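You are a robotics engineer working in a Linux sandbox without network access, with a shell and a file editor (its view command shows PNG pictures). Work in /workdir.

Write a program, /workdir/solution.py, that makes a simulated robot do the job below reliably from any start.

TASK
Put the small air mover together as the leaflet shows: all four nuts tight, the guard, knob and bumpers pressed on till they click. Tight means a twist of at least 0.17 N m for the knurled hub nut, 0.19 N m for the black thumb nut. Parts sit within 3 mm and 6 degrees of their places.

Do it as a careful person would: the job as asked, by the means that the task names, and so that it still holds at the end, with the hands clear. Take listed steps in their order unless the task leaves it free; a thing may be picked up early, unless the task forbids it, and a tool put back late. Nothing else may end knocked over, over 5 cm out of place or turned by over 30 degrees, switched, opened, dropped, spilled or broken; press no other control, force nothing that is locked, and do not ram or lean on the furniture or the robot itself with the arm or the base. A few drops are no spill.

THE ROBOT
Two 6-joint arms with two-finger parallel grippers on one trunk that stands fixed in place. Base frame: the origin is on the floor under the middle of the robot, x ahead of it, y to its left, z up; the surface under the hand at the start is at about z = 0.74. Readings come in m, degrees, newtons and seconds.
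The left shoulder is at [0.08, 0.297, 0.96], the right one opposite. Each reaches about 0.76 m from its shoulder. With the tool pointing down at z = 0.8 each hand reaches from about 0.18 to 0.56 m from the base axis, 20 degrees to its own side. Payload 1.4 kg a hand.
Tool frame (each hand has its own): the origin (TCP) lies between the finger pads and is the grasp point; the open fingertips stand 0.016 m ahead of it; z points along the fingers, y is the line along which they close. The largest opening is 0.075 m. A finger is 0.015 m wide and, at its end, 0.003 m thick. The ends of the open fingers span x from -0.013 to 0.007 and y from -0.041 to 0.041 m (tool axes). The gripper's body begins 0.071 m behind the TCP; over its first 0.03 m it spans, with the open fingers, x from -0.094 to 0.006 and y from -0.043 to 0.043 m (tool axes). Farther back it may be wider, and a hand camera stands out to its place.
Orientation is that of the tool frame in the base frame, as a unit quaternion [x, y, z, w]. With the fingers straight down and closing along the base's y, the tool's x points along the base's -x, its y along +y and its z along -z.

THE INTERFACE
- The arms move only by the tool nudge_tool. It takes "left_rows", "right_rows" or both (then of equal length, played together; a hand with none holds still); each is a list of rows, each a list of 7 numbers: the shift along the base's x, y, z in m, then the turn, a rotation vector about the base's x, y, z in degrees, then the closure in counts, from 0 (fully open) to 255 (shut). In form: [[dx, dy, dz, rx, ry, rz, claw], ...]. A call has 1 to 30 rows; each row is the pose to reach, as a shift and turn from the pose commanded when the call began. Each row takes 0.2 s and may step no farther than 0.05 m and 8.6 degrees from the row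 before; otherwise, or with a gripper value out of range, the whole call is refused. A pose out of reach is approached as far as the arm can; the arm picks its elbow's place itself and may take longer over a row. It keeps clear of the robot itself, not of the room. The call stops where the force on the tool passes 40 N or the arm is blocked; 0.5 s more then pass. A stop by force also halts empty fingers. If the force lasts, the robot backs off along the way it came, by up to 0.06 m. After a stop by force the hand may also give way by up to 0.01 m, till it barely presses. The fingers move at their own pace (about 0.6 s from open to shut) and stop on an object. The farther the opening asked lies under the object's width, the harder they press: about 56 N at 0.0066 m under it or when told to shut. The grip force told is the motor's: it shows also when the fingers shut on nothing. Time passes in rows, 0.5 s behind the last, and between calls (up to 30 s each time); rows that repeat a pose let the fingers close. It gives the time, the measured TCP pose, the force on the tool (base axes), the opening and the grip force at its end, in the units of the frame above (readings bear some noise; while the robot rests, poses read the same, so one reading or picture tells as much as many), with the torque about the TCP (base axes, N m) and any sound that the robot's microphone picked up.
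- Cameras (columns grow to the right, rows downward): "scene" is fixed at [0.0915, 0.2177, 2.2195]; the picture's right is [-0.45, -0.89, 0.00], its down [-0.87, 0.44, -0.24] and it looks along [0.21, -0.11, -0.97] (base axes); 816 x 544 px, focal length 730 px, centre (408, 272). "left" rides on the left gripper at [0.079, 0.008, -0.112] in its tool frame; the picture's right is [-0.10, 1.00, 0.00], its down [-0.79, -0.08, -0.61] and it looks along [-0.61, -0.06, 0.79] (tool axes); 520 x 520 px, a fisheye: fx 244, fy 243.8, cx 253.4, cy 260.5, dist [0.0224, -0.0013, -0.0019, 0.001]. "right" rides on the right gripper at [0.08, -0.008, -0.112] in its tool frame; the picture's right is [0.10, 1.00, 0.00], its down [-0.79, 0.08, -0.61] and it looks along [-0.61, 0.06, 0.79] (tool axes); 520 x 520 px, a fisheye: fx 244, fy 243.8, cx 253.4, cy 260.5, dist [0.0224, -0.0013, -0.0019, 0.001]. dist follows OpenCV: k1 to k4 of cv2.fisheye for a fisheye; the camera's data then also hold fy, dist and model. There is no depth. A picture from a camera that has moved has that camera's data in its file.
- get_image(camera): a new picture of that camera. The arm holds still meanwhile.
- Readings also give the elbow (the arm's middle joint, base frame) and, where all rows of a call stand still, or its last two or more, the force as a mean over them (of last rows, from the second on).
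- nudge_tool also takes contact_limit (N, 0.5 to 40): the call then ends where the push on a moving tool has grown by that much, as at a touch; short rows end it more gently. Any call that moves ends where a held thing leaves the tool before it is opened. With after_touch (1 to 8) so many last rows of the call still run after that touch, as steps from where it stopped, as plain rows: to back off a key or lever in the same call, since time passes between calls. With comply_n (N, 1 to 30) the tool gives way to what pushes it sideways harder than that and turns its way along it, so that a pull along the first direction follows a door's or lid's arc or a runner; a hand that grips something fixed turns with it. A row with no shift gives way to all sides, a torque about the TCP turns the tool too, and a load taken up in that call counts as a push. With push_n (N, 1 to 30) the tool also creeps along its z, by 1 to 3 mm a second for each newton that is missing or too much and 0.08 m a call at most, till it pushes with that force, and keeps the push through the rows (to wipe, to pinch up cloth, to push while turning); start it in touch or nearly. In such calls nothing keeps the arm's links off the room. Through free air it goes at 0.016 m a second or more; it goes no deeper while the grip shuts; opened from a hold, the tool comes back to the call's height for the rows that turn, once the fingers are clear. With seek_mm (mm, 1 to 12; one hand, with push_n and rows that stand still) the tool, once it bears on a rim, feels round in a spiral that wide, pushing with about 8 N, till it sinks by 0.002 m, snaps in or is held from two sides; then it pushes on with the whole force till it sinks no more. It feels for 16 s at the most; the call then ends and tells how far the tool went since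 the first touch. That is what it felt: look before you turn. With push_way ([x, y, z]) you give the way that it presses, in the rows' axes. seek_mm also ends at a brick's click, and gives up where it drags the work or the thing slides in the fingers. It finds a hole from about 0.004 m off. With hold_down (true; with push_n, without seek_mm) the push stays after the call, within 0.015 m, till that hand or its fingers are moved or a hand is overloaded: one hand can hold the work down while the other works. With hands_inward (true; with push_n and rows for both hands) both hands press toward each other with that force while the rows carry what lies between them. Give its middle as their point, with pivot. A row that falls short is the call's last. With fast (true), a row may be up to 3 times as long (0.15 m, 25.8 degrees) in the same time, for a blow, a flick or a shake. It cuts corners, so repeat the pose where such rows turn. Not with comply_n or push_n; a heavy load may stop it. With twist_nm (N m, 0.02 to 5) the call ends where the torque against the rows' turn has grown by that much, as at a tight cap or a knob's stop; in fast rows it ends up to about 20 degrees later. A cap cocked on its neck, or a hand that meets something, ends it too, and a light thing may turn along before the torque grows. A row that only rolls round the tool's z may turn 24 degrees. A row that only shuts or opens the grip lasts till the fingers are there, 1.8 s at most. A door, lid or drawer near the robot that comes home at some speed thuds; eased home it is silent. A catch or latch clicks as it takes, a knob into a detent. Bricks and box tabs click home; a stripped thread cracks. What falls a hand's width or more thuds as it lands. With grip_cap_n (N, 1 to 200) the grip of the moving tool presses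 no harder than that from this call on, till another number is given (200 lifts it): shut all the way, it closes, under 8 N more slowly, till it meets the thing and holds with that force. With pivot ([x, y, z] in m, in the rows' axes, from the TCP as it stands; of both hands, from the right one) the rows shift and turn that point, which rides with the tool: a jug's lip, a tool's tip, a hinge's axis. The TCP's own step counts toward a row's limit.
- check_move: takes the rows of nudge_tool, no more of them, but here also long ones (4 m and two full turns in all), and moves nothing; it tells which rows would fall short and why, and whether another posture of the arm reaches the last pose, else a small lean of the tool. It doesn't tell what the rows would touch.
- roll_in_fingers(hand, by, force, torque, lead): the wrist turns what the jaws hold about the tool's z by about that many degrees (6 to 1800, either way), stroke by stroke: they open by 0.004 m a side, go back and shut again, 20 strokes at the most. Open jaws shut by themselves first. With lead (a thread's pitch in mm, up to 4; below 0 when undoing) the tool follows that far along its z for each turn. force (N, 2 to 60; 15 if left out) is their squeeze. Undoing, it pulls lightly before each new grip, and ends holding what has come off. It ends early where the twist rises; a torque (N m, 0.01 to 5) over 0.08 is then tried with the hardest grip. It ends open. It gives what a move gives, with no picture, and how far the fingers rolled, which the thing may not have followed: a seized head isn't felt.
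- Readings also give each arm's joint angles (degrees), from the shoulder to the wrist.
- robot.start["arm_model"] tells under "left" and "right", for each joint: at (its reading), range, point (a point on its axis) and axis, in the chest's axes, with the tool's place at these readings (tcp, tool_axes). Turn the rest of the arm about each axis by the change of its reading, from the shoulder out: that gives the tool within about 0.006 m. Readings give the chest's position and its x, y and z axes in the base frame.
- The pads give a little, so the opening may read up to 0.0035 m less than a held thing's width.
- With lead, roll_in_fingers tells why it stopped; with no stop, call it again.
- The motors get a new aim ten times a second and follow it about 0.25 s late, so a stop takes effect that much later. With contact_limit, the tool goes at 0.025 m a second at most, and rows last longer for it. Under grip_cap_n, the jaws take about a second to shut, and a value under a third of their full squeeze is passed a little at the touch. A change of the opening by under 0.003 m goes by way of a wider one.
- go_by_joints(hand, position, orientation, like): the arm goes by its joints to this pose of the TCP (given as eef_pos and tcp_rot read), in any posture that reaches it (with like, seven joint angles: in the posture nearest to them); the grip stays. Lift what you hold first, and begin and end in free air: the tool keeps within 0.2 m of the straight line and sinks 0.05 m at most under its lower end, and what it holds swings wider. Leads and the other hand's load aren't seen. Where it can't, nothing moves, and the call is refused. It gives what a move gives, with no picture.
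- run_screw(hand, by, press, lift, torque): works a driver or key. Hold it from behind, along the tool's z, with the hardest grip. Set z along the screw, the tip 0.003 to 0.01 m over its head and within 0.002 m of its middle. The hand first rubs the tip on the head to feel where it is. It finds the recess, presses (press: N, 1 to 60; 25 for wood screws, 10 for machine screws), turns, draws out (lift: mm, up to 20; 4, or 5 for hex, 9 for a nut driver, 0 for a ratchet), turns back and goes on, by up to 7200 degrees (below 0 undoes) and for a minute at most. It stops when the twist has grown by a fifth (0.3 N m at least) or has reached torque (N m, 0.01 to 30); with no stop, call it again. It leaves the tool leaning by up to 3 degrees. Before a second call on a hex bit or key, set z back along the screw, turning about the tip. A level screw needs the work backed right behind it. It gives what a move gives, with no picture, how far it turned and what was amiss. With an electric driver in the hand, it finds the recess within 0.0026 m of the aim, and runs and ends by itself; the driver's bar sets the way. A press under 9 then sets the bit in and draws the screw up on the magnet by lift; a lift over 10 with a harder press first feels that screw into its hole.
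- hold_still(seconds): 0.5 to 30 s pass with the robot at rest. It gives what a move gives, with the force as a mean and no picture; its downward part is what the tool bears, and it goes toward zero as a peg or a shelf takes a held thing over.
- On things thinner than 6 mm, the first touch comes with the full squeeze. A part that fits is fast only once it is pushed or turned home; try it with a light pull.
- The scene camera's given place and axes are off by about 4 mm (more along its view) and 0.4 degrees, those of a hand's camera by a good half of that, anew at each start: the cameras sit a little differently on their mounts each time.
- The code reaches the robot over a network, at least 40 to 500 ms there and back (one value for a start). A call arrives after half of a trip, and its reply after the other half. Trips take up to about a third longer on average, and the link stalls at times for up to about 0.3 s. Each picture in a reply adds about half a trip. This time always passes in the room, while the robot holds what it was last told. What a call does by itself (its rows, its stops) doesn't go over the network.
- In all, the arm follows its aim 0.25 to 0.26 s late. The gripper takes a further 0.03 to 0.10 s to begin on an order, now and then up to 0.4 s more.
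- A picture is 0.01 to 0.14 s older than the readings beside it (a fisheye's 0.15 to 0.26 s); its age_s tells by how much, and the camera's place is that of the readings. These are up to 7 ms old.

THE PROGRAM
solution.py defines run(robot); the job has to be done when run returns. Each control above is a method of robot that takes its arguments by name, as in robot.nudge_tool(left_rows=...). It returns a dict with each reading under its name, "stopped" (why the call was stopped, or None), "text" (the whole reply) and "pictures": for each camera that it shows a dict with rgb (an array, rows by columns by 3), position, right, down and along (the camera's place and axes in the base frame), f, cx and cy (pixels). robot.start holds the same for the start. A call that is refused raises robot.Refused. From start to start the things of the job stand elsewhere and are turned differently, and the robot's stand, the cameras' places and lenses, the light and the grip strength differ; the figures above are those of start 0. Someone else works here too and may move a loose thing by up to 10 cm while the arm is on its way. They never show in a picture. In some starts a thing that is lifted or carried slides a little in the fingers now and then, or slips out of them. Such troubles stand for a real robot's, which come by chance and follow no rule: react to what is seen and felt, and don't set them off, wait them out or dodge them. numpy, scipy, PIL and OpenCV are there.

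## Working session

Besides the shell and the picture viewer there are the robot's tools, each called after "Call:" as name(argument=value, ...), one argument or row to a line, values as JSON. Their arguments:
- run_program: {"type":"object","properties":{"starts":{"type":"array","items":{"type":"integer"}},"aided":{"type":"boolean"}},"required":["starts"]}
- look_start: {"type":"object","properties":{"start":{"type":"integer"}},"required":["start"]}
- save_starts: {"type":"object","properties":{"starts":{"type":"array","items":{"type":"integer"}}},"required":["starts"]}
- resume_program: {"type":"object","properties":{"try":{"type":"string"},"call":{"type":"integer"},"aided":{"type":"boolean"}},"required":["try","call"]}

Start 0 reads:
clock: 0.0
left_eef_pos: [0.3004, 0.2592, 0.9682]
left_tcp_rot: [0.004, 1.0, 0.003, 0.004]
left_wrist_force: [-0.3, -0.6, -0.6]
left_wrist_torque: [0.01, -0.03, -0.01]
left_finger_gap: 0.0749
left_grip_force: 0.1
left_joint angles: [8.4, 3.0, 0.0, 104.1, 72.5, 90.3, 8.0]
left_elbow: [0.0922, 0.2963, 1.223]
right_eef_pos: [0.2726, -0.0307, 0.9901]
right_tcp_rot: [-0.005, 1.0, 0.003, 0.003]
right_wrist_force: [0.1, -0.1, -0.3]
right_wrist_torque: [0.01, -0.05, 0.02]
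right_finger_gap: 0.0749
right_grip_force: 0.2
right_joint angles: [46.5, 22.1, 0.0, 75.7, 81.7, 90.0, 45.9]
right_elbow: [0.1436, -0.2108, 1.2026]
chest position: [0.0001, -0.0, 0.9601]
chest axes: [[1.0, 0.0, 0.0], [0.0, 1.0, 0.0], [0.0, 0.0, 1.0]]
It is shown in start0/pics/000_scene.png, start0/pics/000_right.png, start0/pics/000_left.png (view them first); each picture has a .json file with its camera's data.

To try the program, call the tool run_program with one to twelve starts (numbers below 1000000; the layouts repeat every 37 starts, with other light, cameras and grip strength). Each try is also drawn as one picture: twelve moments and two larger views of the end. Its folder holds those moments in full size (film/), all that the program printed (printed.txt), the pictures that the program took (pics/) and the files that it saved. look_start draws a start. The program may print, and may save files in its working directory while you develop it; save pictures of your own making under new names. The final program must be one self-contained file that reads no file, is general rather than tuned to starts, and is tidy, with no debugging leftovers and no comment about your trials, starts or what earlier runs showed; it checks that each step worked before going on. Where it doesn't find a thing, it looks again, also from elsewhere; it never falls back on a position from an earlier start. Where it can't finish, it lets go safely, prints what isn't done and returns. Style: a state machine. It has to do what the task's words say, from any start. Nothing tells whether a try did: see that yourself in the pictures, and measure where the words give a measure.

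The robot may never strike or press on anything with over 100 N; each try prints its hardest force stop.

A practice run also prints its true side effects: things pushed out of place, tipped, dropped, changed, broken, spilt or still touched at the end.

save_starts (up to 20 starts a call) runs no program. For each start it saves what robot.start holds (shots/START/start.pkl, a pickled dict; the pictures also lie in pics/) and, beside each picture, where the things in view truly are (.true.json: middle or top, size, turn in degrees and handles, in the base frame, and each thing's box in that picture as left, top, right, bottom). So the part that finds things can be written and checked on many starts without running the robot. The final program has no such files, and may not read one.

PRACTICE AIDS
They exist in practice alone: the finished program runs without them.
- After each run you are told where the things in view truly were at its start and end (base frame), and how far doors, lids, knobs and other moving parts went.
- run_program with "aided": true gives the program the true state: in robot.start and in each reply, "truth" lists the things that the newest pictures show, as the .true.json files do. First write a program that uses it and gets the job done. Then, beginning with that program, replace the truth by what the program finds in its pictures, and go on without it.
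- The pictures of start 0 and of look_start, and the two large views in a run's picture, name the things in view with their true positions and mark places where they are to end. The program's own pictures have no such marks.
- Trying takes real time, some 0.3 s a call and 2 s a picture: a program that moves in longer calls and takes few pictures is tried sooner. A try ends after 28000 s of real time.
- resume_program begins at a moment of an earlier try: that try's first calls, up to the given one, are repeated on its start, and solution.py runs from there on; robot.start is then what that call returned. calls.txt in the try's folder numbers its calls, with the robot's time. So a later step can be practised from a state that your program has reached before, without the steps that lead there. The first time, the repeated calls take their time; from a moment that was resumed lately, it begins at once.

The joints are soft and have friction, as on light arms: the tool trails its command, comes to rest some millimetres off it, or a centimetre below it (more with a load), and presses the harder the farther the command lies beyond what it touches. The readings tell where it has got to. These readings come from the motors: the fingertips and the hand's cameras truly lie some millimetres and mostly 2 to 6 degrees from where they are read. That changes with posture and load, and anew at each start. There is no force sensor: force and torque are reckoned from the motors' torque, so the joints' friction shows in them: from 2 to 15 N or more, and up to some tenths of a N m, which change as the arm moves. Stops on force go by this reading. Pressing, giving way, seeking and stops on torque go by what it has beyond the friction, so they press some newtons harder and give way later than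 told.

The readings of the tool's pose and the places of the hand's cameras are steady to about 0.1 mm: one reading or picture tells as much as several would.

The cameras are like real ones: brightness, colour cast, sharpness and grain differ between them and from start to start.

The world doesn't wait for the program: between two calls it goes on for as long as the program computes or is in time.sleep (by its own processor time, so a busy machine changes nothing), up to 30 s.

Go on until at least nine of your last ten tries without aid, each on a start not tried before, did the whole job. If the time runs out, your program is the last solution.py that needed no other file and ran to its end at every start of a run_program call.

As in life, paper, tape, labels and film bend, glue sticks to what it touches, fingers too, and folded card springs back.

```bash
cd /workdir; ls -laR . | head -50; cat start0/pics/*.json; nproc; free -g; python3 -V
```

```text
.:
total 16
drwxr-xr-x  4 agent agent 4096 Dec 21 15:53 .
drwxr-xr-x 22 root  root  4096 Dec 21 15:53 ..
drwxr-xr-x  2 agent agent 4096 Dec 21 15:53 pics
drwxr-xr-x  3 agent agent 4096 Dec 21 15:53 start0

./pics:
total 8
drwxr-xr-x 2 agent agent 4096 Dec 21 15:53 .
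drwxr-xr-x 4 agent agent 4096 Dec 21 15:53 ..

./start0:
total 12
drwxr-xr-x 3 agent agent 4096 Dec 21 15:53 .
drwxr-xr-x 4 agent agent 4096 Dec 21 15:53 ..
drwxr-xr-x 2 agent agent 4096 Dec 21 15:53 pics

./start0/pics:
total 1296
drwxr-xr-x 2 agent agent   4096 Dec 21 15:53 .
drwxr-xr-x 3 agent agent   4096 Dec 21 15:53 ..
-rw-r--r-- 1 agent agent    273 Jan  1  1970 000_left.json
-rw-r--r-- 1 agent agent 355576 Jan  1  1970 000_left.png
-rw-r--r-- 1 agent agent    274 Jan  1  1970 000_right.json
-rw-r--r-- 1 agent agent 354179 Jan  1  1970 000_right.png
-rw-r--r-- 1 agent agent    199 Jan  1  1970 000_scene.json
-rw-r--r-- 1 agent agent 592179 Jan  1  1970 000_scene.png
{"position": [0.22, 0.2679, 1.0794], "right": [0.1046, 0.9945, 0.0062], "down": [0.7824, -0.0862, 0.6168], "along": [0.6139, -0.0598, -0.7871], "f": 244.0, "cx": 253.4, "cy": 260.5, "fy": 243.8, "dist": [0.0224, -0.0013, -0.0019, 0.001], "model": "fisheye", "age_s": 0.227}{"position": [0.1922, -0.0402, 1.1016], "right": [-0.1081, 0.9942, 0.0053], "down": [0.7827, 0.0819, 0.6169], "along": [0.6129, 0.0708, -0.787], "f": 244.0, "cx": 253.4, "cy": 260.5, "fy": 243.8, "dist": [0.0224, -0.0013, -0.0019, 0.001], "model": "fisheye", "age_s": 0.178}{"position": [0.0915, 0.2177, 2.2195], "right": [-0.4524, -0.8918, 0.0], "down": [-0.8657, 0.4391, -0.2403], "along": [0.2143, -0.1087, -0.9707], "f": 729.6, "cx": 408.0, "cy": 272.0, "age_s": 0.064}2
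               total        used        free      shared  buff/cache   available
Mem:               3           0           3           0           0           3
Swap:              0           0           0
Python 3.13.15
```

View /workdir/start0/pics/000_scene.png

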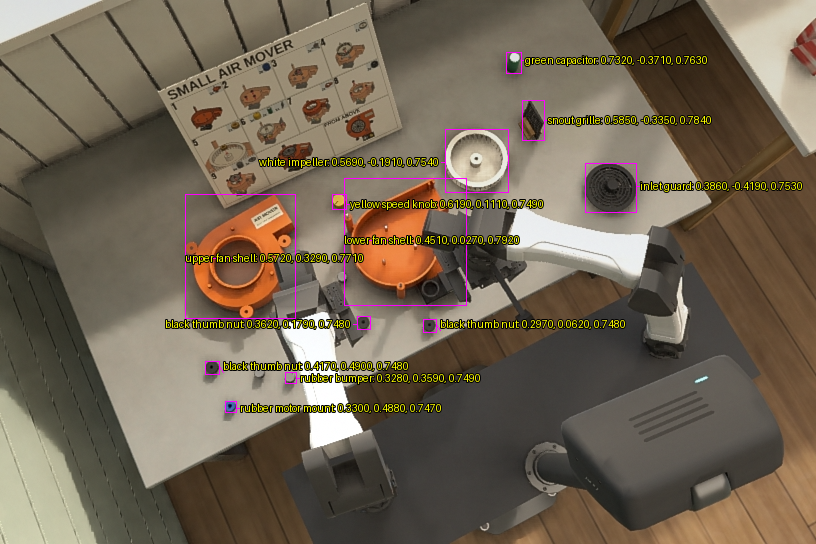

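View /workdir/start0/pics/000_right.png

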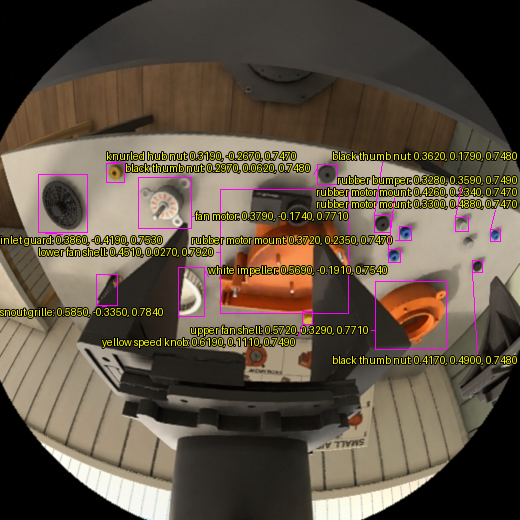

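View /workdir/start0/pics/000_left.png

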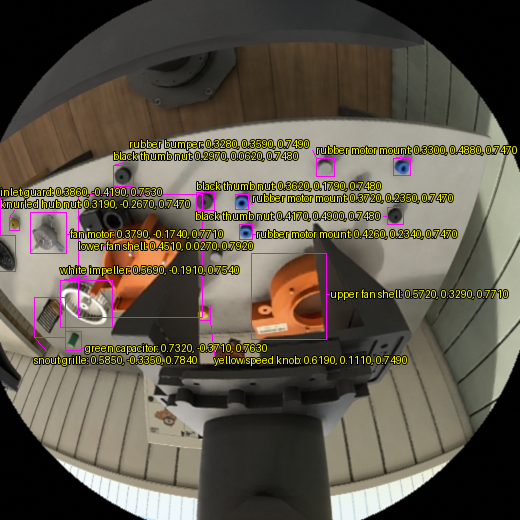

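Call:
save_starts(
  starts=[0,1,2,3,4,5,6,7,8,9,10,11,12,13,14,15,16,17,18,19],
)

```text
shots/0: start.pkl, pics/000_scene.true.json, pics/000_right.true.json, pics/000_left.true.json
shots/1: start.pkl, pics/000_scene.true.json, pics/000_right.true.json, pics/000_left.true.json
shots/2: start.pkl, pics/000_scene.true.json, pics/000_right.true.json, pics/000_left.true.json
shots/3: start.pkl, pics/000_scene.true.json, pics/000_right.true.json, pics/000_left.true.json
shots/4: start.pkl, pics/000_scene.true.json, pics/000_right.true.json, pics/000_left.true.json
shots/5: start.pkl, pics/000_scene.true.json, pics/000_right.true.json, pics/000_left.true.json
shots/6: start.pkl, pics/000_scene.true.json, pics/000_right.true.json, pics/000_left.true.json
shots/7: start.pkl, pics/000_scene.true.json, pics/000_right.true.json, pics/000_left.true.json
shots/8: start.pkl, pics/000_scene.true.json, pics/000_right.true.json, pics/000_left.true.json
shots/9: start.pkl, pics/000_scene.true.json, pics/000_right.true.json, pics/000_left.true.json
shots/10: start.pkl, pics/000_scene.true.json, pics/000_right.true.json, pics/000_left.true.json
shots/11: start.pkl, pics/000_scene.true.json, pics/000_right.true.json, pics/000_left.true.json
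shots/12: start.pkl, pics/000_scene.true.json, pics/000_right.true.json, pics/000_left.true.json
shots/13: start.pkl, pics/000_scene.true.json, pics/000_right.true.json, pics/000_left.true.json
shots/14: start.pkl, pics/000_scene.true.json, pics/000_right.true.json, pics/000_left.true.json
shots/15: start.pkl, pics/000_scene.true.json, pics/000_right.true.json, pics/000_left.true.json
shots/16: start.pkl, pics/000_scene.true.json, pics/000_right.true.json, pics/000_left.true.json
shots/17: start.pkl, pics/000_scene.true.json, pics/000_right.true.json, pics/000_left.true.json
shots/18: start.pkl, pics/000_scene.true.json, pics/000_right.true.json, pics/000_left.true.json
shots/19: start.pkl, pics/000_scene.true.json, pics/000_right.true.json, pics/000_left.true.json
```

Call:
look_start(
  start=1,
)

```text
clock: 0.0
left_eef_pos: [0.2942, 0.1541, 1.0]
left_tcp_rot: [0.003, 1.0, -0.002, -0.005]
left_wrist_force: [-1.3, 0.6, -0.1]
left_wrist_torque: [-0.02, 0.01, 0.02]
left_finger_gap: 0.0748
left_grip_force: 0.1
left_joint angles: [27.5, 9.7, 0.0, 89.6, 81.1, 89.5, 27.0]
left_elbow: [0.1156, 0.2694, 1.218]
right_eef_pos: [0.2765, -0.4323, 0.9657]
right_tcp_rot: [0.005, 1.0, -0.002, -0.006]
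right_wrist_force: [0.9, -0.1, -0.2]
right_wrist_torque: [0.0, -0.02, 0.01]
right_finger_gap: 0.0751
right_grip_force: 0.0
right_joint angles: [-26.7, 4.9, 0.0, 102.8, 72.7, 90.5, -26.2]
right_elbow: [0.0961, -0.3197, 1.222]
chest position: [-0.0001, 0.0001, 0.96]
chest axes: [[1.0, 0.0, 0.0], [0.0, 1.0, 0.0], [0.0, 0.0, 1.0]]
pictures: runs/002_start1/pics/000_scene.png, runs/002_start1/pics/000_right.png, runs/002_start1/pics/000_left.png
```

```bash
cd /workdir; ls -R shots/0 runs; cat shots/0/pics/000_scene.true.json; echo; cat shots/0/pics/000_left.true.json; python3 -c "
import pickle
d=pickle.load(open('shots/0/start.pkl','rb'))
for k,v in d.items():
    if k=='pictures':
        for c,p in v.items(): print(c,{a:(b.shape if hasattr(b,'shape') and b.size>20 else b) for a,b in p.items()})
    else: print(k,repr(v))
"; pip list 2>/dev/null
```

```text
runs:
002_start1

runs/002_start1:
pics

runs/002_start1/pics:
000_left.json
000_left.png
000_right.json
000_right.png
000_scene.json
000_scene.png

shots/0:
pics
start.pkl

shots/0/pics:
000_left.json
000_left.png
000_left.true.json
000_right.json
000_right.png
000_right.true.json
000_scene.json
000_scene.png
000_scene.true.json
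{"time_s": 0.0, "things": [{"name": "lower fan shell", "centre": [0.451, 0.027, 0.792], "size": [0.225, 0.228, 0.104], "yaw": -90.0, "tilt": 0, "foot_top_z": [0.74, 0.844], "box": [344, 178, 466, 305]}, {"name": "rubber motor mount", "centre": [0.372, 0.235, 0.747], "size": [0.02, 0.02, 0.014], "yaw": 97.0, "tilt": 0, "foot_top_z": [0.74, 0.754]}, {"name": "rubber motor mount", "centre": [0.33, 0.488, 0.747], "size": [0.02, 0.02, 0.014], "yaw": 113.0, "tilt": 0, "foot_top_z": [0.74, 0.754], "box": [225, 401, 236, 412]}, {"name": "rubber motor mount", "centre": [0.426, 0.234, 0.747], "size": [0.02, 0.02, 0.014], "yaw": 141.0, "tilt": 0, "foot_top_z": [0.74, 0.754]}, {"name": "fan motor", "centre": [0.379, -0.174, 0.771], "size": [0.093, 0.083, 0.063], "yaw": -73.0, "tilt": 0, "foot_top_z": [0.74, 0.803]}, {"name": "white impeller", "centre": [0.569, -0.191, 0.754], "size": [0.132, 0.132, 0.028], "yaw": 30.0, "tilt": 0, "foot_top_z": [0.74, 0.768], "box": [445, 129, 508, 192]}, {"name": "green capacitor", "centre": [0.732, -0.371, 0.763], "size": [0.026, 0.026, 0.046], "yaw": 116.0, "tilt": 0, "foot_top_z": [0.74, 0.786], "box": [506, 52, 521, 73]}, {"name": "snout grille", "centre": [0.585, -0.335, 0.784], "size": [0.005, 0.063, 0.078], "yaw": -90.0, "tilt": 0, "foot_top_z": [0.745, 0.823], "box": [522, 100, 544, 140]}, {"name": "upper fan shell", "centre": [0.572, 0.329, 0.771], "size": [0.225, 0.2, 0.062], "yaw": -85.0, "tilt": 0, "foot_top_z": [0.74, 0.802], "box": [185, 194, 295, 318]}, {"name": "knurled hub nut", "centre": [0.319, -0.267, 0.747], "size": [0.024, 0.024, 0.014], "yaw": 5.0, "tilt": 0, "foot_top_z": [0.74, 0.754]}, {"name": "inlet guard", "centre": [0.386, -0.419, 0.753], "size": [0.11, 0.11, 0.027], "yaw": 92.0, "tilt": 0, "foot_top_z": [0.74, 0.767],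 "box": [585, 163, 636, 212]}, {"name": "yellow speed knob", "centre": [0.619, 0.111, 0.749], "size": [0.028, 0.028, 0.018], "yaw": 24.0, "tilt": 0, "foot_top_z": [0.74, 0.758], "box": [332, 194, 346, 209]}, {"name": "black thumb nut", "centre": [0.417, 0.49, 0.748], "size": [0.026, 0.026, 0.015], "yaw": -3.0, "tilt": 0, "foot_top_z": [0.74, 0.755], "box": [205, 361, 219, 374]}, {"name": "black thumb nut", "centre": [0.362, 0.179, 0.748], "size": [0.026, 0.026, 0.015], "yaw": -93.0, "tilt": 0, "foot_top_z": [0.74, 0.755], "box": [357, 316, 370, 329]}, {"name": "black thumb nut", "centre": [0.297, 0.062, 0.748], "size": [0.026, 0.026, 0.015], "yaw": -55.0, "tilt": 0, "foot_top_z": [0.74, 0.755], "box": [423, 319, 436, 332]}, {"name": "rubber bumper", "centre": [0.328, 0.359, 0.749], "size": [0.02, 0.02, 0.018], "yaw": 121.0, "tilt": 0, "foot_top_z": [0.74, 0.758], "box": [285, 372, 296, 383]}]}
{"time_s": 0.0, "things": [{"name": "lower fan shell", "centre": [0.451, 0.027, 0.792], "size": [0.225, 0.228, 0.104], "yaw": -90.0, "tilt": 0, "foot_top_z": [0.74, 0.844], "box": [78, 194, 202, 317]}, {"name": "rubber motor mount", "centre": [0.372, 0.235, 0.747], "size": [0.02, 0.02, 0.014], "yaw": 97.0, "tilt": 0, "foot_top_z": [0.74, 0.754], "box": [235, 194, 248, 209]}, {"name": "rubber motor mount", "centre": [0.33, 0.488, 0.747], "size": [0.02, 0.02, 0.014], "yaw": 113.0, "tilt": 0, "foot_top_z": [0.74, 0.754], "box": [393, 158, 410, 175]}, {"name": "rubber motor mount", "centre": [0.426, 0.234, 0.747], "size": [0.02, 0.02, 0.014], "yaw": 141.0, "tilt": 0, "foot_top_z": [0.74, 0.754], "box": [239, 224, 252, 239]}, {"name": "fan motor", "centre": [0.379, -0.174, 0.771], "size": [0.093, 0.083, 0.063], "yaw": -73.0, "tilt": 0, "foot_top_z": [0.74, 0.803], "box": [30, 212, 66, 253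]}, {"name": "white impeller", "centre": [0.569, -0.191, 0.754], "size": [0.132, 0.132, 0.028], "yaw": 30.0, "tilt": 0, "foot_top_z": [0.74, 0.768], "box": [60, 280, 112, 327]}, {"name": "green capacitor", "centre": [0.732, -0.371, 0.763], "size": [0.026, 0.026, 0.046], "yaw": 116.0, "tilt": 0, "foot_top_z": [0.74, 0.786], "box": [65, 331, 81, 350]}, {"name": "snout grille", "centre": [0.585, -0.335, 0.784], "size": [0.005, 0.063, 0.078], "yaw": -90.0, "tilt": 0, "foot_top_z": [0.745, 0.823], "box": [34, 297, 65, 337]}, {"name": "upper fan shell", "centre": [0.572, 0.329, 0.771], "size": [0.225, 0.2, 0.062], "yaw": -85.0, "tilt": 0, "foot_top_z": [0.74, 0.802], "box": [251, 253, 326, 339]}, {"name": "knurled hub nut", "centre": [0.319, -0.267, 0.747], "size": [0.024, 0.024, 0.014], "yaw": 5.0, "tilt": 0, "foot_top_z": [0.74, 0.754], "box": [9, 217, 19, 230]}, {"name": "inlet guard", "centre": [0.386, -0.419, 0.753], "size": [0.11, 0.11, 0.027], "yaw": 92.0, "tilt": 0, "foot_top_z": [0.74, 0.767], "box": [-14, 235, 15, 271]}, {"name": "yellow speed knob", "centre": [0.619, 0.111, 0.749], "size": [0.028, 0.028, 0.018], "yaw": 24.0, "tilt": 0, "foot_top_z": [0.74, 0.758], "box": [199, 305, 210, 320]}, {"name": "black thumb nut", "centre": [0.417, 0.49, 0.748], "size": [0.026, 0.026, 0.015], "yaw": -3.0, "tilt": 0, "foot_top_z": [0.74, 0.755], "box": [387, 207, 403, 224]}, {"name": "black thumb nut", "centre": [0.362, 0.179, 0.748], "size": [0.026, 0.026, 0.015], "yaw": -93.0, "tilt": 0, "foot_top_z": [0.74, 0.755], "box": [196, 192, 214, 210]}, {"name": "black thumb nut", "centre": [0.297, 0.062, 0.748], "size": [0.026, 0.026, 0.015], "yaw": -55.0, "tilt": 0, "foot_top_z": [0.74, 0.755], "box": [113, 165, 133, 186]}, {"name": "rubber bumper", "centre": [0.328, 0.359, 0.749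], "size": [0.02, 0.02, 0.018], "yaw": 121.0, "tilt": 0, "foot_top_z": [0.74, 0.758], "box": [316, 158, 334, 176]}]}stopped None
text 'clock: 0.0\nleft_eef_pos: [0.3004, 0.2592, 0.9682]\nleft_tcp_rot: [0.004, 1.0, 0.003, 0.004]\nleft_wrist_force: [-0.3, -0.6, -0.6]\nleft_wrist_torque: [0.01, -0.03, -0.01]\nleft_finger_gap: 0.0749\nleft_grip_force: 0.1\nleft_joint angles: [8.4, 3.0, 0.0, 104.1, 72.5, 90.3, 8.0]\nleft_elbow: [0.0922, 0.2963, 1.223]\nright_eef_pos: [0.2726, -0.0307, 0.9901]\nright_tcp_rot: [-0.005, 1.0, 0.003, 0.003]\nright_wrist_force: [0.1, -0.1, -0.3]\nright_wrist_torque: [0.01, -0.05, 0.02]\nright_finger_gap: 0.0749\nright_grip_force: 0.2\nright_joint angles: [46.5, 22.1, 0.0, 75.7, 81.7, 90.0, 45.9]\nright_elbow: [0.1436, -0.2108, 1.2026]\nchest position: [0.0001, -0.0, 0.9601]\nchest axes: [[1.0, 0.0, 0.0], [0.0, 1.0, 0.0], [0.0, 0.0, 1.0]]'
clock 0.0
left_eef_pos [0.3004, 0.2592, 0.9682]
left_tcp_rot [0.004, 1.0, 0.003, 0.004]
left_wrist_force [-0.3, -0.6, -0.6]
left_wrist_torque [0.01, -0.03, -0.01]
left_finger_gap 0.0749
left_grip_force 0.1
left_joint angles [8.4, 3.0, 0.0, 104.1, 72.5, 90.3, 8.0]
left_elbow [0.0922, 0.2963, 1.223]
right_eef_pos [0.2726, -0.0307, 0.9901]
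right_tcp_rot [-0.005, 1.0, 0.003, 0.003]
right_wrist_force [0.1, -0.1, -0.3]
right_wrist_torque [0.01, -0.05, 0.02]
right_finger_gap 0.0749
right_grip_force 0.2
right_joint angles [46.5, 22.1, 0.0, 75.7, 81.7, 90.0, 45.9]
right_elbow [0.1436, -0.2108, 1.2026]
chest position [0.0001, -0.0, 0.9601]
chest axes [[1.0, 0.0, 0.0], [0.0, 1.0, 0.0], [0.0, 0.0, 1.0]]
scene {'position': array([0.0915, 0.2177, 2.2195]), 'right': array([-0.4524, -0.8918,  0.    ]), 'down': array([-0.8657,  0.4391, -0.2403]), 'along': array([ 0.2143, -0.1087, -0.9707]), 'f': 729.6, 'cx': 408.0, 'cy': 272.0, 'age_s': 0.064, 'rgb': (544, 816, 3)}
right {'position': array([ 0.1922, -0.0402,  1.1016]), 'right': array([-0.1081,  0.9942,  0.0053]), 'down': array([0.7827, 0.0819, 0.6169]), 'along': array([ 0.6129,  0.0708, -0.787 ]), 'f': 244.0, 'cx': 253.4, 'cy': 260.5, 'fy': 243.8, 'dist': array([ 0.0224, -0.0013, -0.0019,  0.001 ]), 'model': 'fisheye', 'age_s': 0.178, 'rgb': (520, 520, 3)}
left {'position': array([0.22  , 0.2679, 1.0794]), 'right': array([0.1046, 0.9945, 0.0062]), 'down': array([ 0.7824, -0.0862,  0.6168]), 'along': array([ 0.6139, -0.0598, -0.7871]), 'f': 244.0, 'cx': 253.4, 'cy': 260.5, 'fy': 243.8, 'dist': array([ 0.0224, -0.0013, -0.0019,  0.001 ]), 'model': 'fisheye', 'age_s': 0.227, 'rgb': (520, 520, 3)}
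arm_model {'left': {'at': [8.42, 3.04, 0.0, 104.09, 72.52, 90.31, 8.0], 'range': [[-148.0, 173.0], [-88.0, 118.0], [0.0, 0.0], [2.0, 175.0], [-88.0, 88.0], [2.0, 178.0], [-118.0, 118.0]], 'point': [[0.06, 0.3, -0.0409], [0.0798, 0.297, 0.0], [0.0798, 0.297, 0.0], [0.0936, 0.295, 0.2636], [0.3427, 0.2581, 0.2488], [0.3822, 0.2523, 0.175], [0.3434, 0.2582, 0.1395]], 'axis': [[0.0, 0.0, -1.0], [0.1465, 0.9892, 0.0], [0.0, 0.0, 0.0], [0.1465, 0.9892, 0.0], [0.1465, 0.9892, 0.0], [0.9892, -0.1465, 0.0061], [-0.0068, -0.0045, 1.0]], 'slides': [False, False, False, False, False, False, False], 'tcp': [0.3003, 0.2591, 0.0082], 'tool_axes': [[-1.0, 0.0074, -0.0068], [0.0074, 1.0, 0.0045], [0.0068, 0.0045, -1.0]]}, 'right': {'at': [46.5, 22.12, 0.0, 75.71, 81.74, 90.04, 45.9], 'range': [[-148.0, 173.0], [-88.0, 118.0], [0.0, 0.0], [2.0, 175.0], [-88.0, 88.0], [2.0, 178.0], [-118.0, 118.0]], 'point': [[0.06, -0.3, -0.0409], [0.0737, -0.2855, 0.0], [0.0737, -0.2855, 0.0], [0.1422, -0.2134, 0.2446], [0.3149, -0.0314, 0.2706], [0.3425, -0.0023, 0.1969], [0.3155, -0.0308, 0.1613]], 'axis': [[0.0, 0.0, 1.0], [-0.7253, 0.6884, 0.0], [0.0, 0.0, 0.0], [-0.7253, 0.6884, 0.0], [-0.7253, 0.6884, 0.0], [-0.6884, -0.7253, -0.0075], [0.0058, 0.0049, -1.0]], 'slides': [False, False, False, False, False, False, False], 'tcp': [0.2723, -0.0306, 0.0301], 'tool_axes': [[-0.9999, -0.0104, -0.0058], [-0.0105, 0.9999, 0.0049], [0.0058, 0.0049, -1.0]]}}
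```

View /workdir/runs/002_start1/pics/000_scene.png

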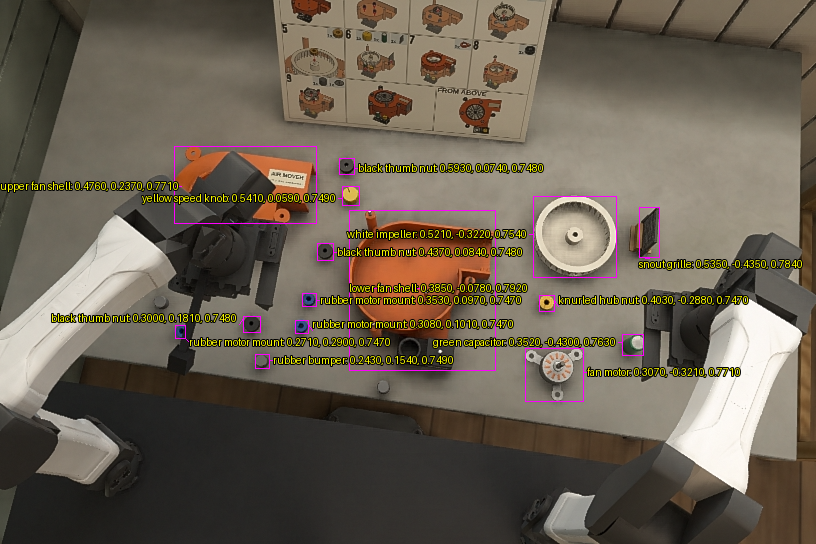

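```bash
cd /workdir; mkdir -p v; python3 -c "
from PIL import Image
ims=[Image.open(f'shots/{i}/pics/000_scene.png') for i in range(20)]
for k in range(0,20,4):
    M=Image.new('RGB',(1632,1088))
    for j in range(4): M.paste(ims[k+j],((j%2)*816,(j//2)*544))
    M.save(f'v/m{k}.png')
"
```

```text
(no output)
```

View /workdir/v/m0.png

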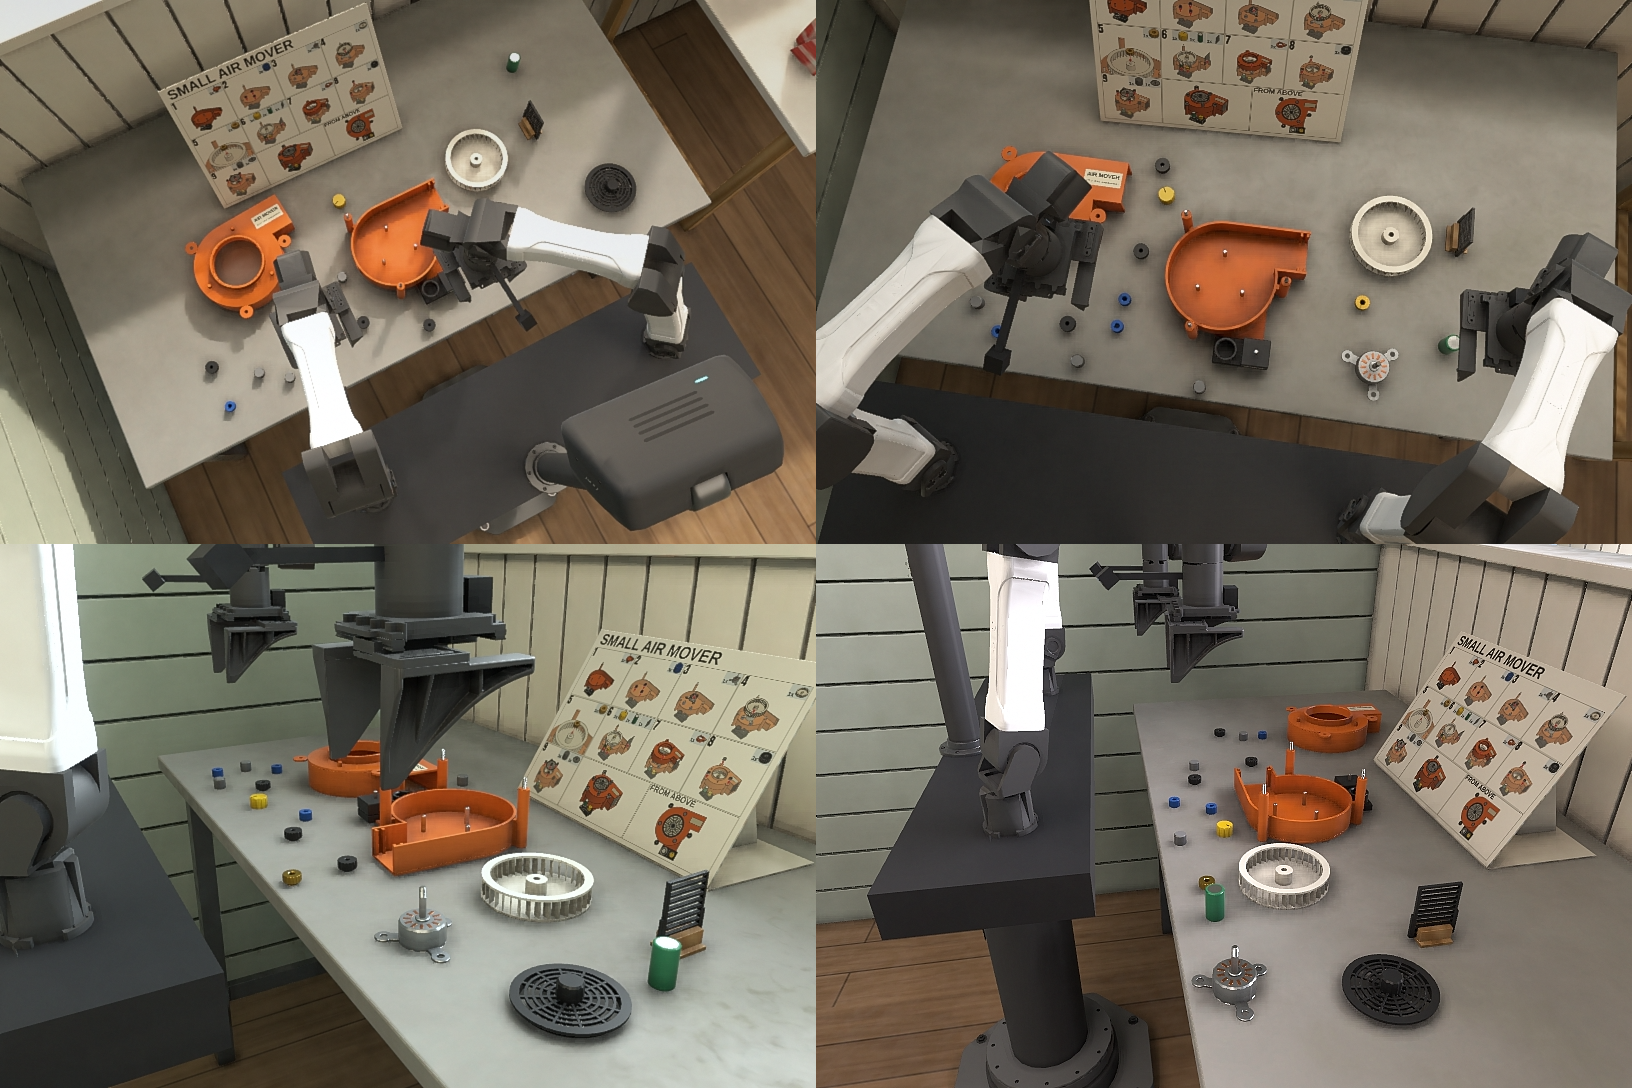

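View /workdir/v/m4.png

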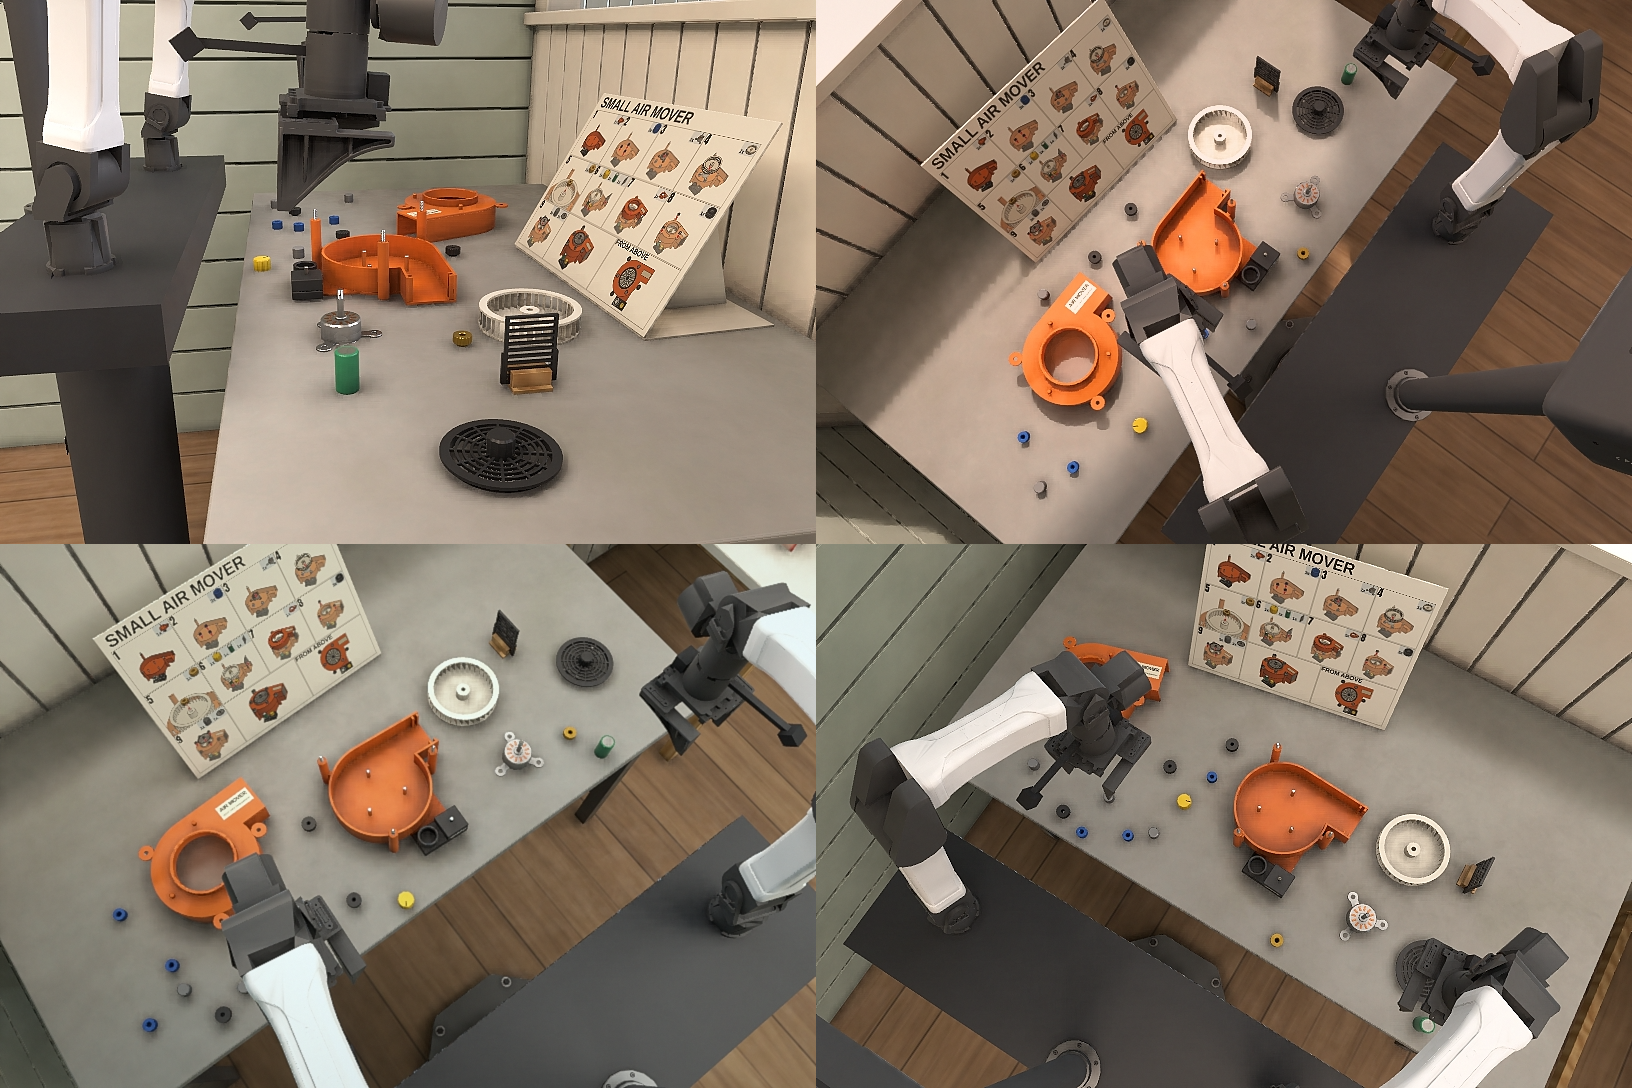

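View /workdir/v/m8.png

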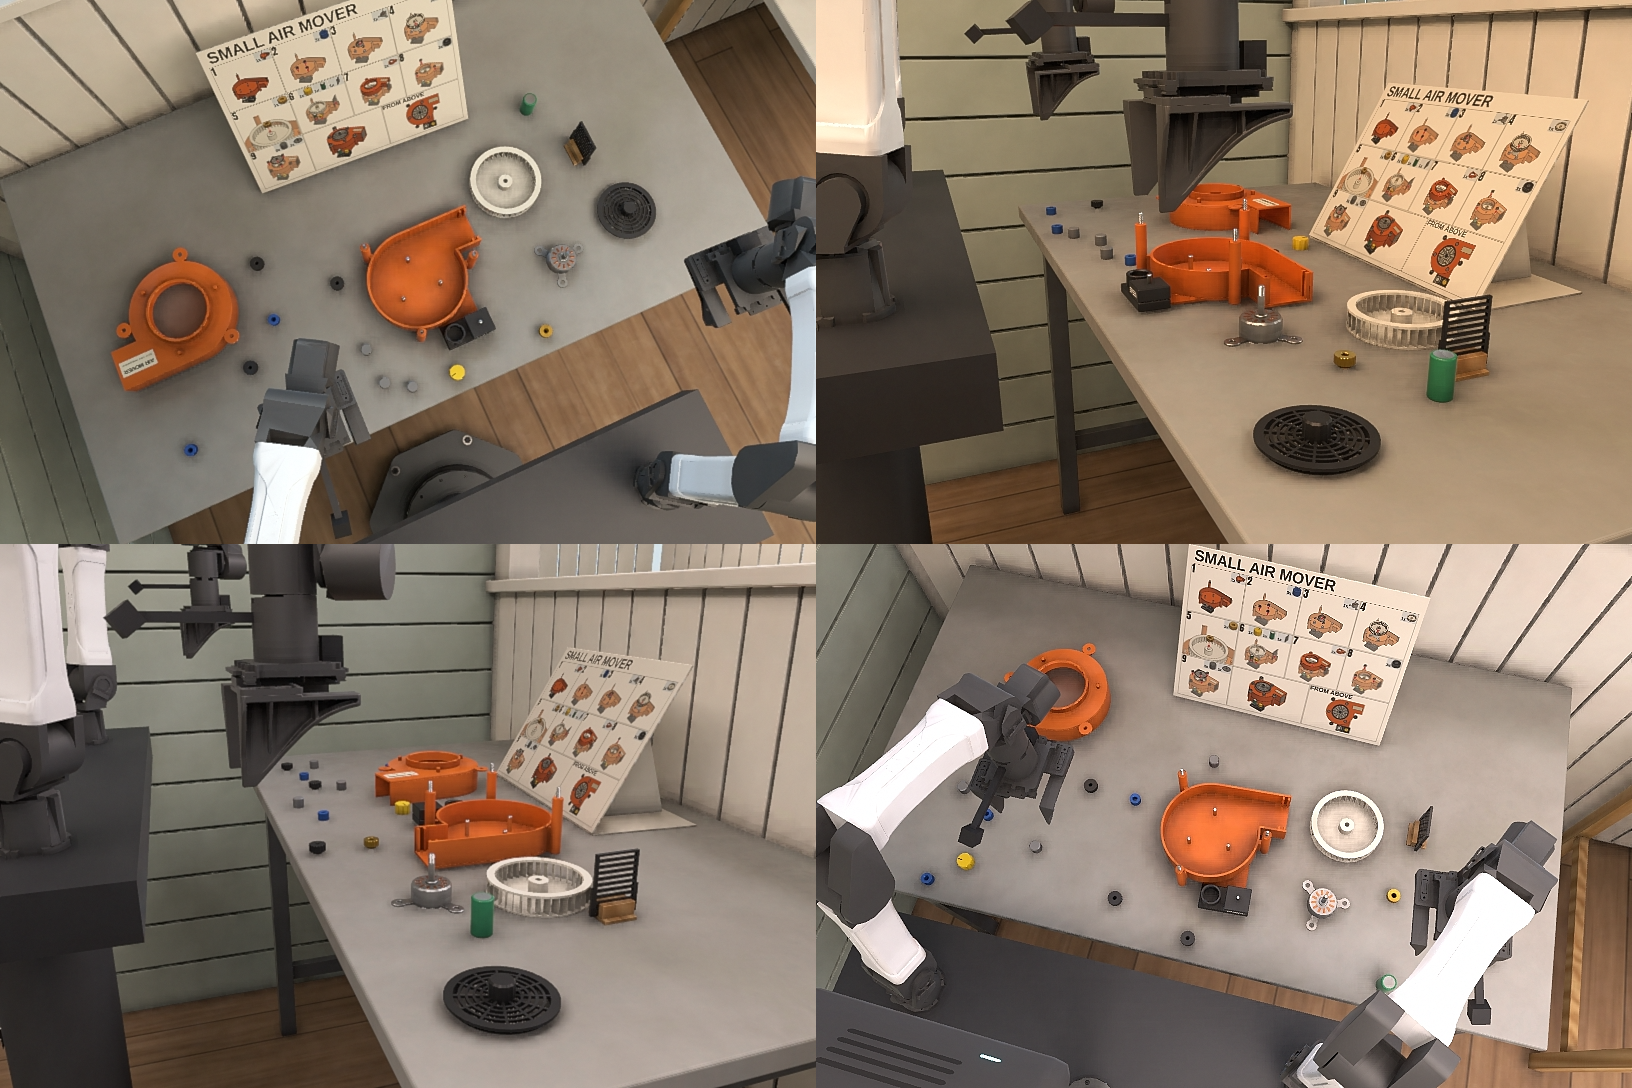

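```bash
cd /workdir; python3 -c "
import cv2,numpy as np
im=cv2.imread('shots/9/pics/000_scene.png')
src=np.float32([[1389-816,84],[1588-816,99],[1474-816,306],[1309-816,237]])
dst=np.float32([[0,0],[1400,0],[1400,1000],[0,1000]])
cv2.imwrite('v/leaf.png',cv2.warpPerspective(im,cv2.getPerspectiveTransform(src,dst),(1400,1000),flags=cv2.INTER_CUBIC))
"
cat > solution.py <<'EOF'
import os, sys
def run(robot):
    print(os.getcwd(), os.listdir('.'), sys.path, __file__ if '__file__' in globals() else None)
    print([a for a in dir(robot)])
    print(robot.start.keys())
    print(robot.start.get('truth'))
    r = robot.nudge_tool(left_rows=[[0,0,0.02,0,0,0,0]])
    print(r.keys()); print(r['text']); print(r['pictures'].keys())
    r = robot.get_image(camera='left')
    print(r.keys()); print(r['text']); print(r['pictures'].keys())
    r = robot.check_move(left_rows=[[0.3,0,0.0,0,0,0,0],[0.5,0,0.0,0,0,0,0]])
    print(r)
    r = robot.hold_still(seconds=0.5)
    print(r)
EOF
```

```text
(no output)
```

View /workdir/v/leaf.png

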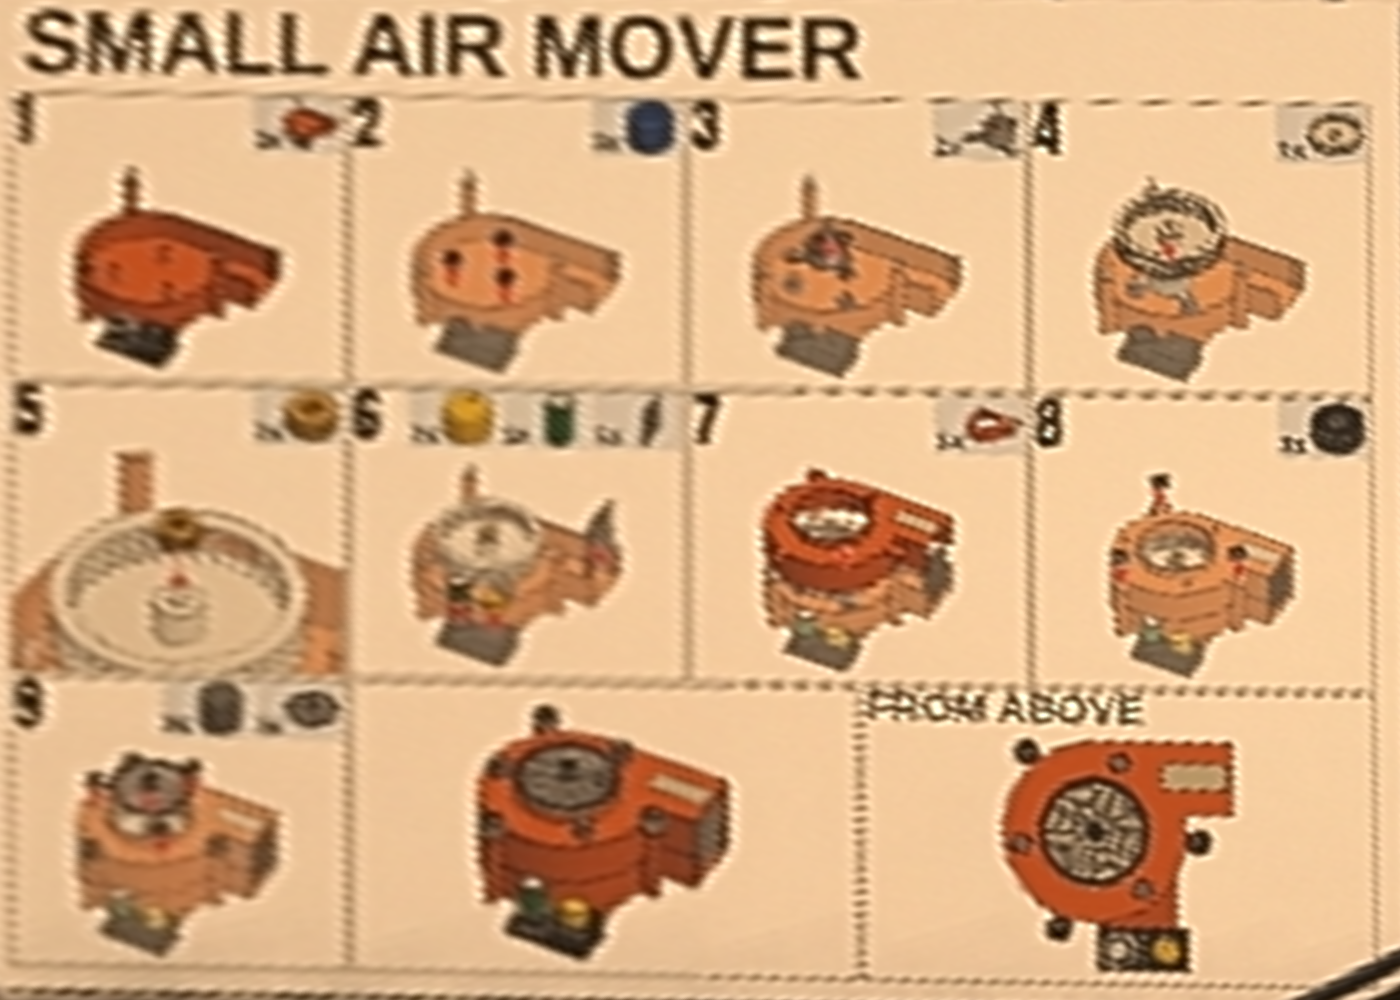

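Call:
run_program(
  starts=[0],
  aided=true,
)

```text
start 0: the program ran to its end; ended at 2 s after 4 calls; force stops 0; side effects: none; picture: runs/003_start0/film.png
truly, at the start (base frame, m): lower fan shell middle [0.451, 0.027, 0.792], turned -90.0 degrees; rubber motor mount middle [0.372, 0.235, 0.747], turned 97.0 degrees; rubber motor mount middle [0.33, 0.488, 0.747], turned 113.0 degrees; rubber motor mount middle [0.426, 0.234, 0.747], turned 141.0 degrees; fan motor middle [0.379, -0.174, 0.771], turned -73.0 degrees; white impeller middle [0.569, -0.191, 0.754], turned 30.0 degrees; green capacitor middle [0.732, -0.371, 0.763], turned 116.0 degrees; snout grille middle [0.585, -0.335, 0.784], turned -90.0 degrees; upper fan shell middle [0.572, 0.329, 0.771], turned -85.0 degrees; knurled hub nut middle [0.319, -0.267, 0.747], turned 5.0 degrees; inlet guard middle [0.386, -0.419, 0.753], turned 92.0 degrees; yellow speed knob middle [0.619, 0.111, 0.749], turned 24.0 degrees; black thumb nut middle [0.417, 0.49, 0.748], turned -3.0 degrees; black thumb nut middle [0.362, 0.179, 0.748], turned -93.0 degrees; black thumb nut middle [0.297, 0.062, 0.748], turned -55.0 degrees; rubber bumper middle [0.328, 0.359, 0.749], turned 121.0 degrees
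truly, at the end (base frame, m): lower fan shell middle [0.451, 0.027, 0.792], turned -90.0 degrees; rubber motor mount middle [0.372, 0.235, 0.747], turned 97.0 degrees; rubber motor mount middle [0.33, 0.488, 0.747], turned 113.0 degrees; rubber motor mount middle [0.426, 0.234, 0.747], turned 141.0 degrees; fan motor middle [0.379, -0.174, 0.771], turned -73.0 degrees; white impeller middle [0.569, -0.191, 0.754], turned 30.0 degrees; green capacitor middle [0.732, -0.371, 0.763], turned 116.0 degrees; snout grille middle [0.585, -0.335, 0.784], turned -90.0 degrees; upper fan shell middle [0.572, 0.329, 0.771], turned -85.0 degrees; knurled hub nut middle [0.319, -0.267, 0.747], turned 5.0 degrees; inlet guard middle [0.386, -0.419, 0.753], turned 92.0 degrees; yellow speed knob middle [0.619, 0.111, 0.749], turned 24.0 degrees; black thumb nut middle [0.417, 0.49, 0.748], turned -3.0 degrees; black thumb nut middle [0.362, 0.179, 0.748], turned -93.0 degrees; black thumb nut middle [0.297, 0.062, 0.748], turned -55.0 degrees; rubber bumper middle [0.328, 0.359, 0.749], turned 121.0 degrees
w': [0.1436, -0.2108, 1.2026], 'chest position': [0.0001, -0.0, 0.9601], 'chest axes': [[1.0, 0.0, 0.0], [0.0, 1.0, 0.0], [0.0, 0.0, 1.0]], 'truth': [{'name': 'lower fan shell', 'centre': [0.451, 0.027, 0.792], 'size': [0.225, 0.228, 0.104], 'yaw': -90.0, 'tilt': 0, 'foot_top_z': [0.74, 0.844]}, {'name': 'rubber motor mount', 'centre': [0.372, 0.235, 0.747], 'size': [0.02, 0.02, 0.014], 'yaw': 97.0, 'tilt': 0, 'foot_top_z': [0.74, 0.754]}, {'name': 'rubber motor mount', 'centre': [0.33, 0.488, 0.747], 'size': [0.02, 0.02, 0.014], 'yaw': 113.0, 'tilt': 0, 'foot_top_z': [0.74, 0.754]}, {'name': 'rubber motor mount', 'centre': [0.426, 0.234, 0.747], 'size': [0.02, 0.02, 0.014], 'yaw':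 141.0, 'tilt': 0, 'foot_top_z': [0.74, 0.754]}, {'name': 'fan motor', 'centre': [0.379, -0.174, 0.771], 'size': [0.093, 0.083, 0.063], 'yaw': -73.0, 'tilt': 0, 'foot_top_z': [0.74, 0.803]}, {'name': 'white impeller', 'centre': [0.569, -0.191, 0.754], 'size': [0.132, 0.132, 0.028], 'yaw': 30.0, 'tilt': 0, 'foot_top_z': [0.74, 0.768]}, {'name': 'green capacitor', 'centre': [0.732, -0.371, 0.763], 'size': [0.026, 0.026, 0.046], 'yaw': 116.0, 'tilt': 0, 'foot_top_z': [0.74, 0.786]}, {'name': 'snout grille', 'centre': [0.585, -0.335, 0.784], 'size': [0.005, 0.063, 0.078], 'yaw': -90.0, 'tilt': 0, 'foot_top_z': [0.745, 0.823]}, {'name': 'upper fan shell', 'centre': [0.572, 0.329, 0.771], 'size': [0.225, 0.2, 0.062], 'yaw': -85.0, 'tilt': 0, 'foot_top_z': [0.74, 0.802]}, {'name': 'knurled hub nut', 'centre': [0.319, -0.267, 0.747], 'size': [0.024, 0.024, 0.014], 'yaw': 5.0, 'tilt': 0, 'foot_top_z': [0.74, 0.754]}, {'name': 'inlet guard', 'centre': [0.386, -0.419, 0.753], 'size': [0.11, 0.11, 0.027], 'yaw': 92.0, 'tilt': 0, 'foot_top_z': [0.74, 0.767]}, {'name': 'yellow speed knob', 'centre': [0.619, 0.111, 0.749], 'size': [0.028, 0.028, 0.018], 'yaw': 24.0, 'tilt': 0, 'foot_top_z': [0.74, 0.758]}, {'name': 'black thumb nut', 'centre': [0.417, 0.49, 0.748], 'size': [0.026, 0.026, 0.015], 'yaw': -3.0, 'tilt': 0, 'foot_top_z': [0.74, 0.755]}, {'name': 'black thumb nut', 'centre': [0.362, 0.179, 0.748], 'size': [0.026, 0.026, 0.015], 'yaw': -93.0, 'tilt': 0, 'foot_top_z': [0.74, 0.755]}, {'name': 'black thumb nut', 'centre': [0.297, 0.062, 0.748], 'size': [0.026, 0.026, 0.015], 'yaw': -55.0, 'tilt': 0, 'foot_top_z': [0.74, 0.755]}, {'name': 'rubber bumper', 'centre': [0.328, 0.359, 0.749], 'size': [0.02, 0.02, 0.018], 'yaw': 121.0, 'tilt': 0, 'foot_top_z': [0.74, 0.758]}], 'pictures':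 {}}
```

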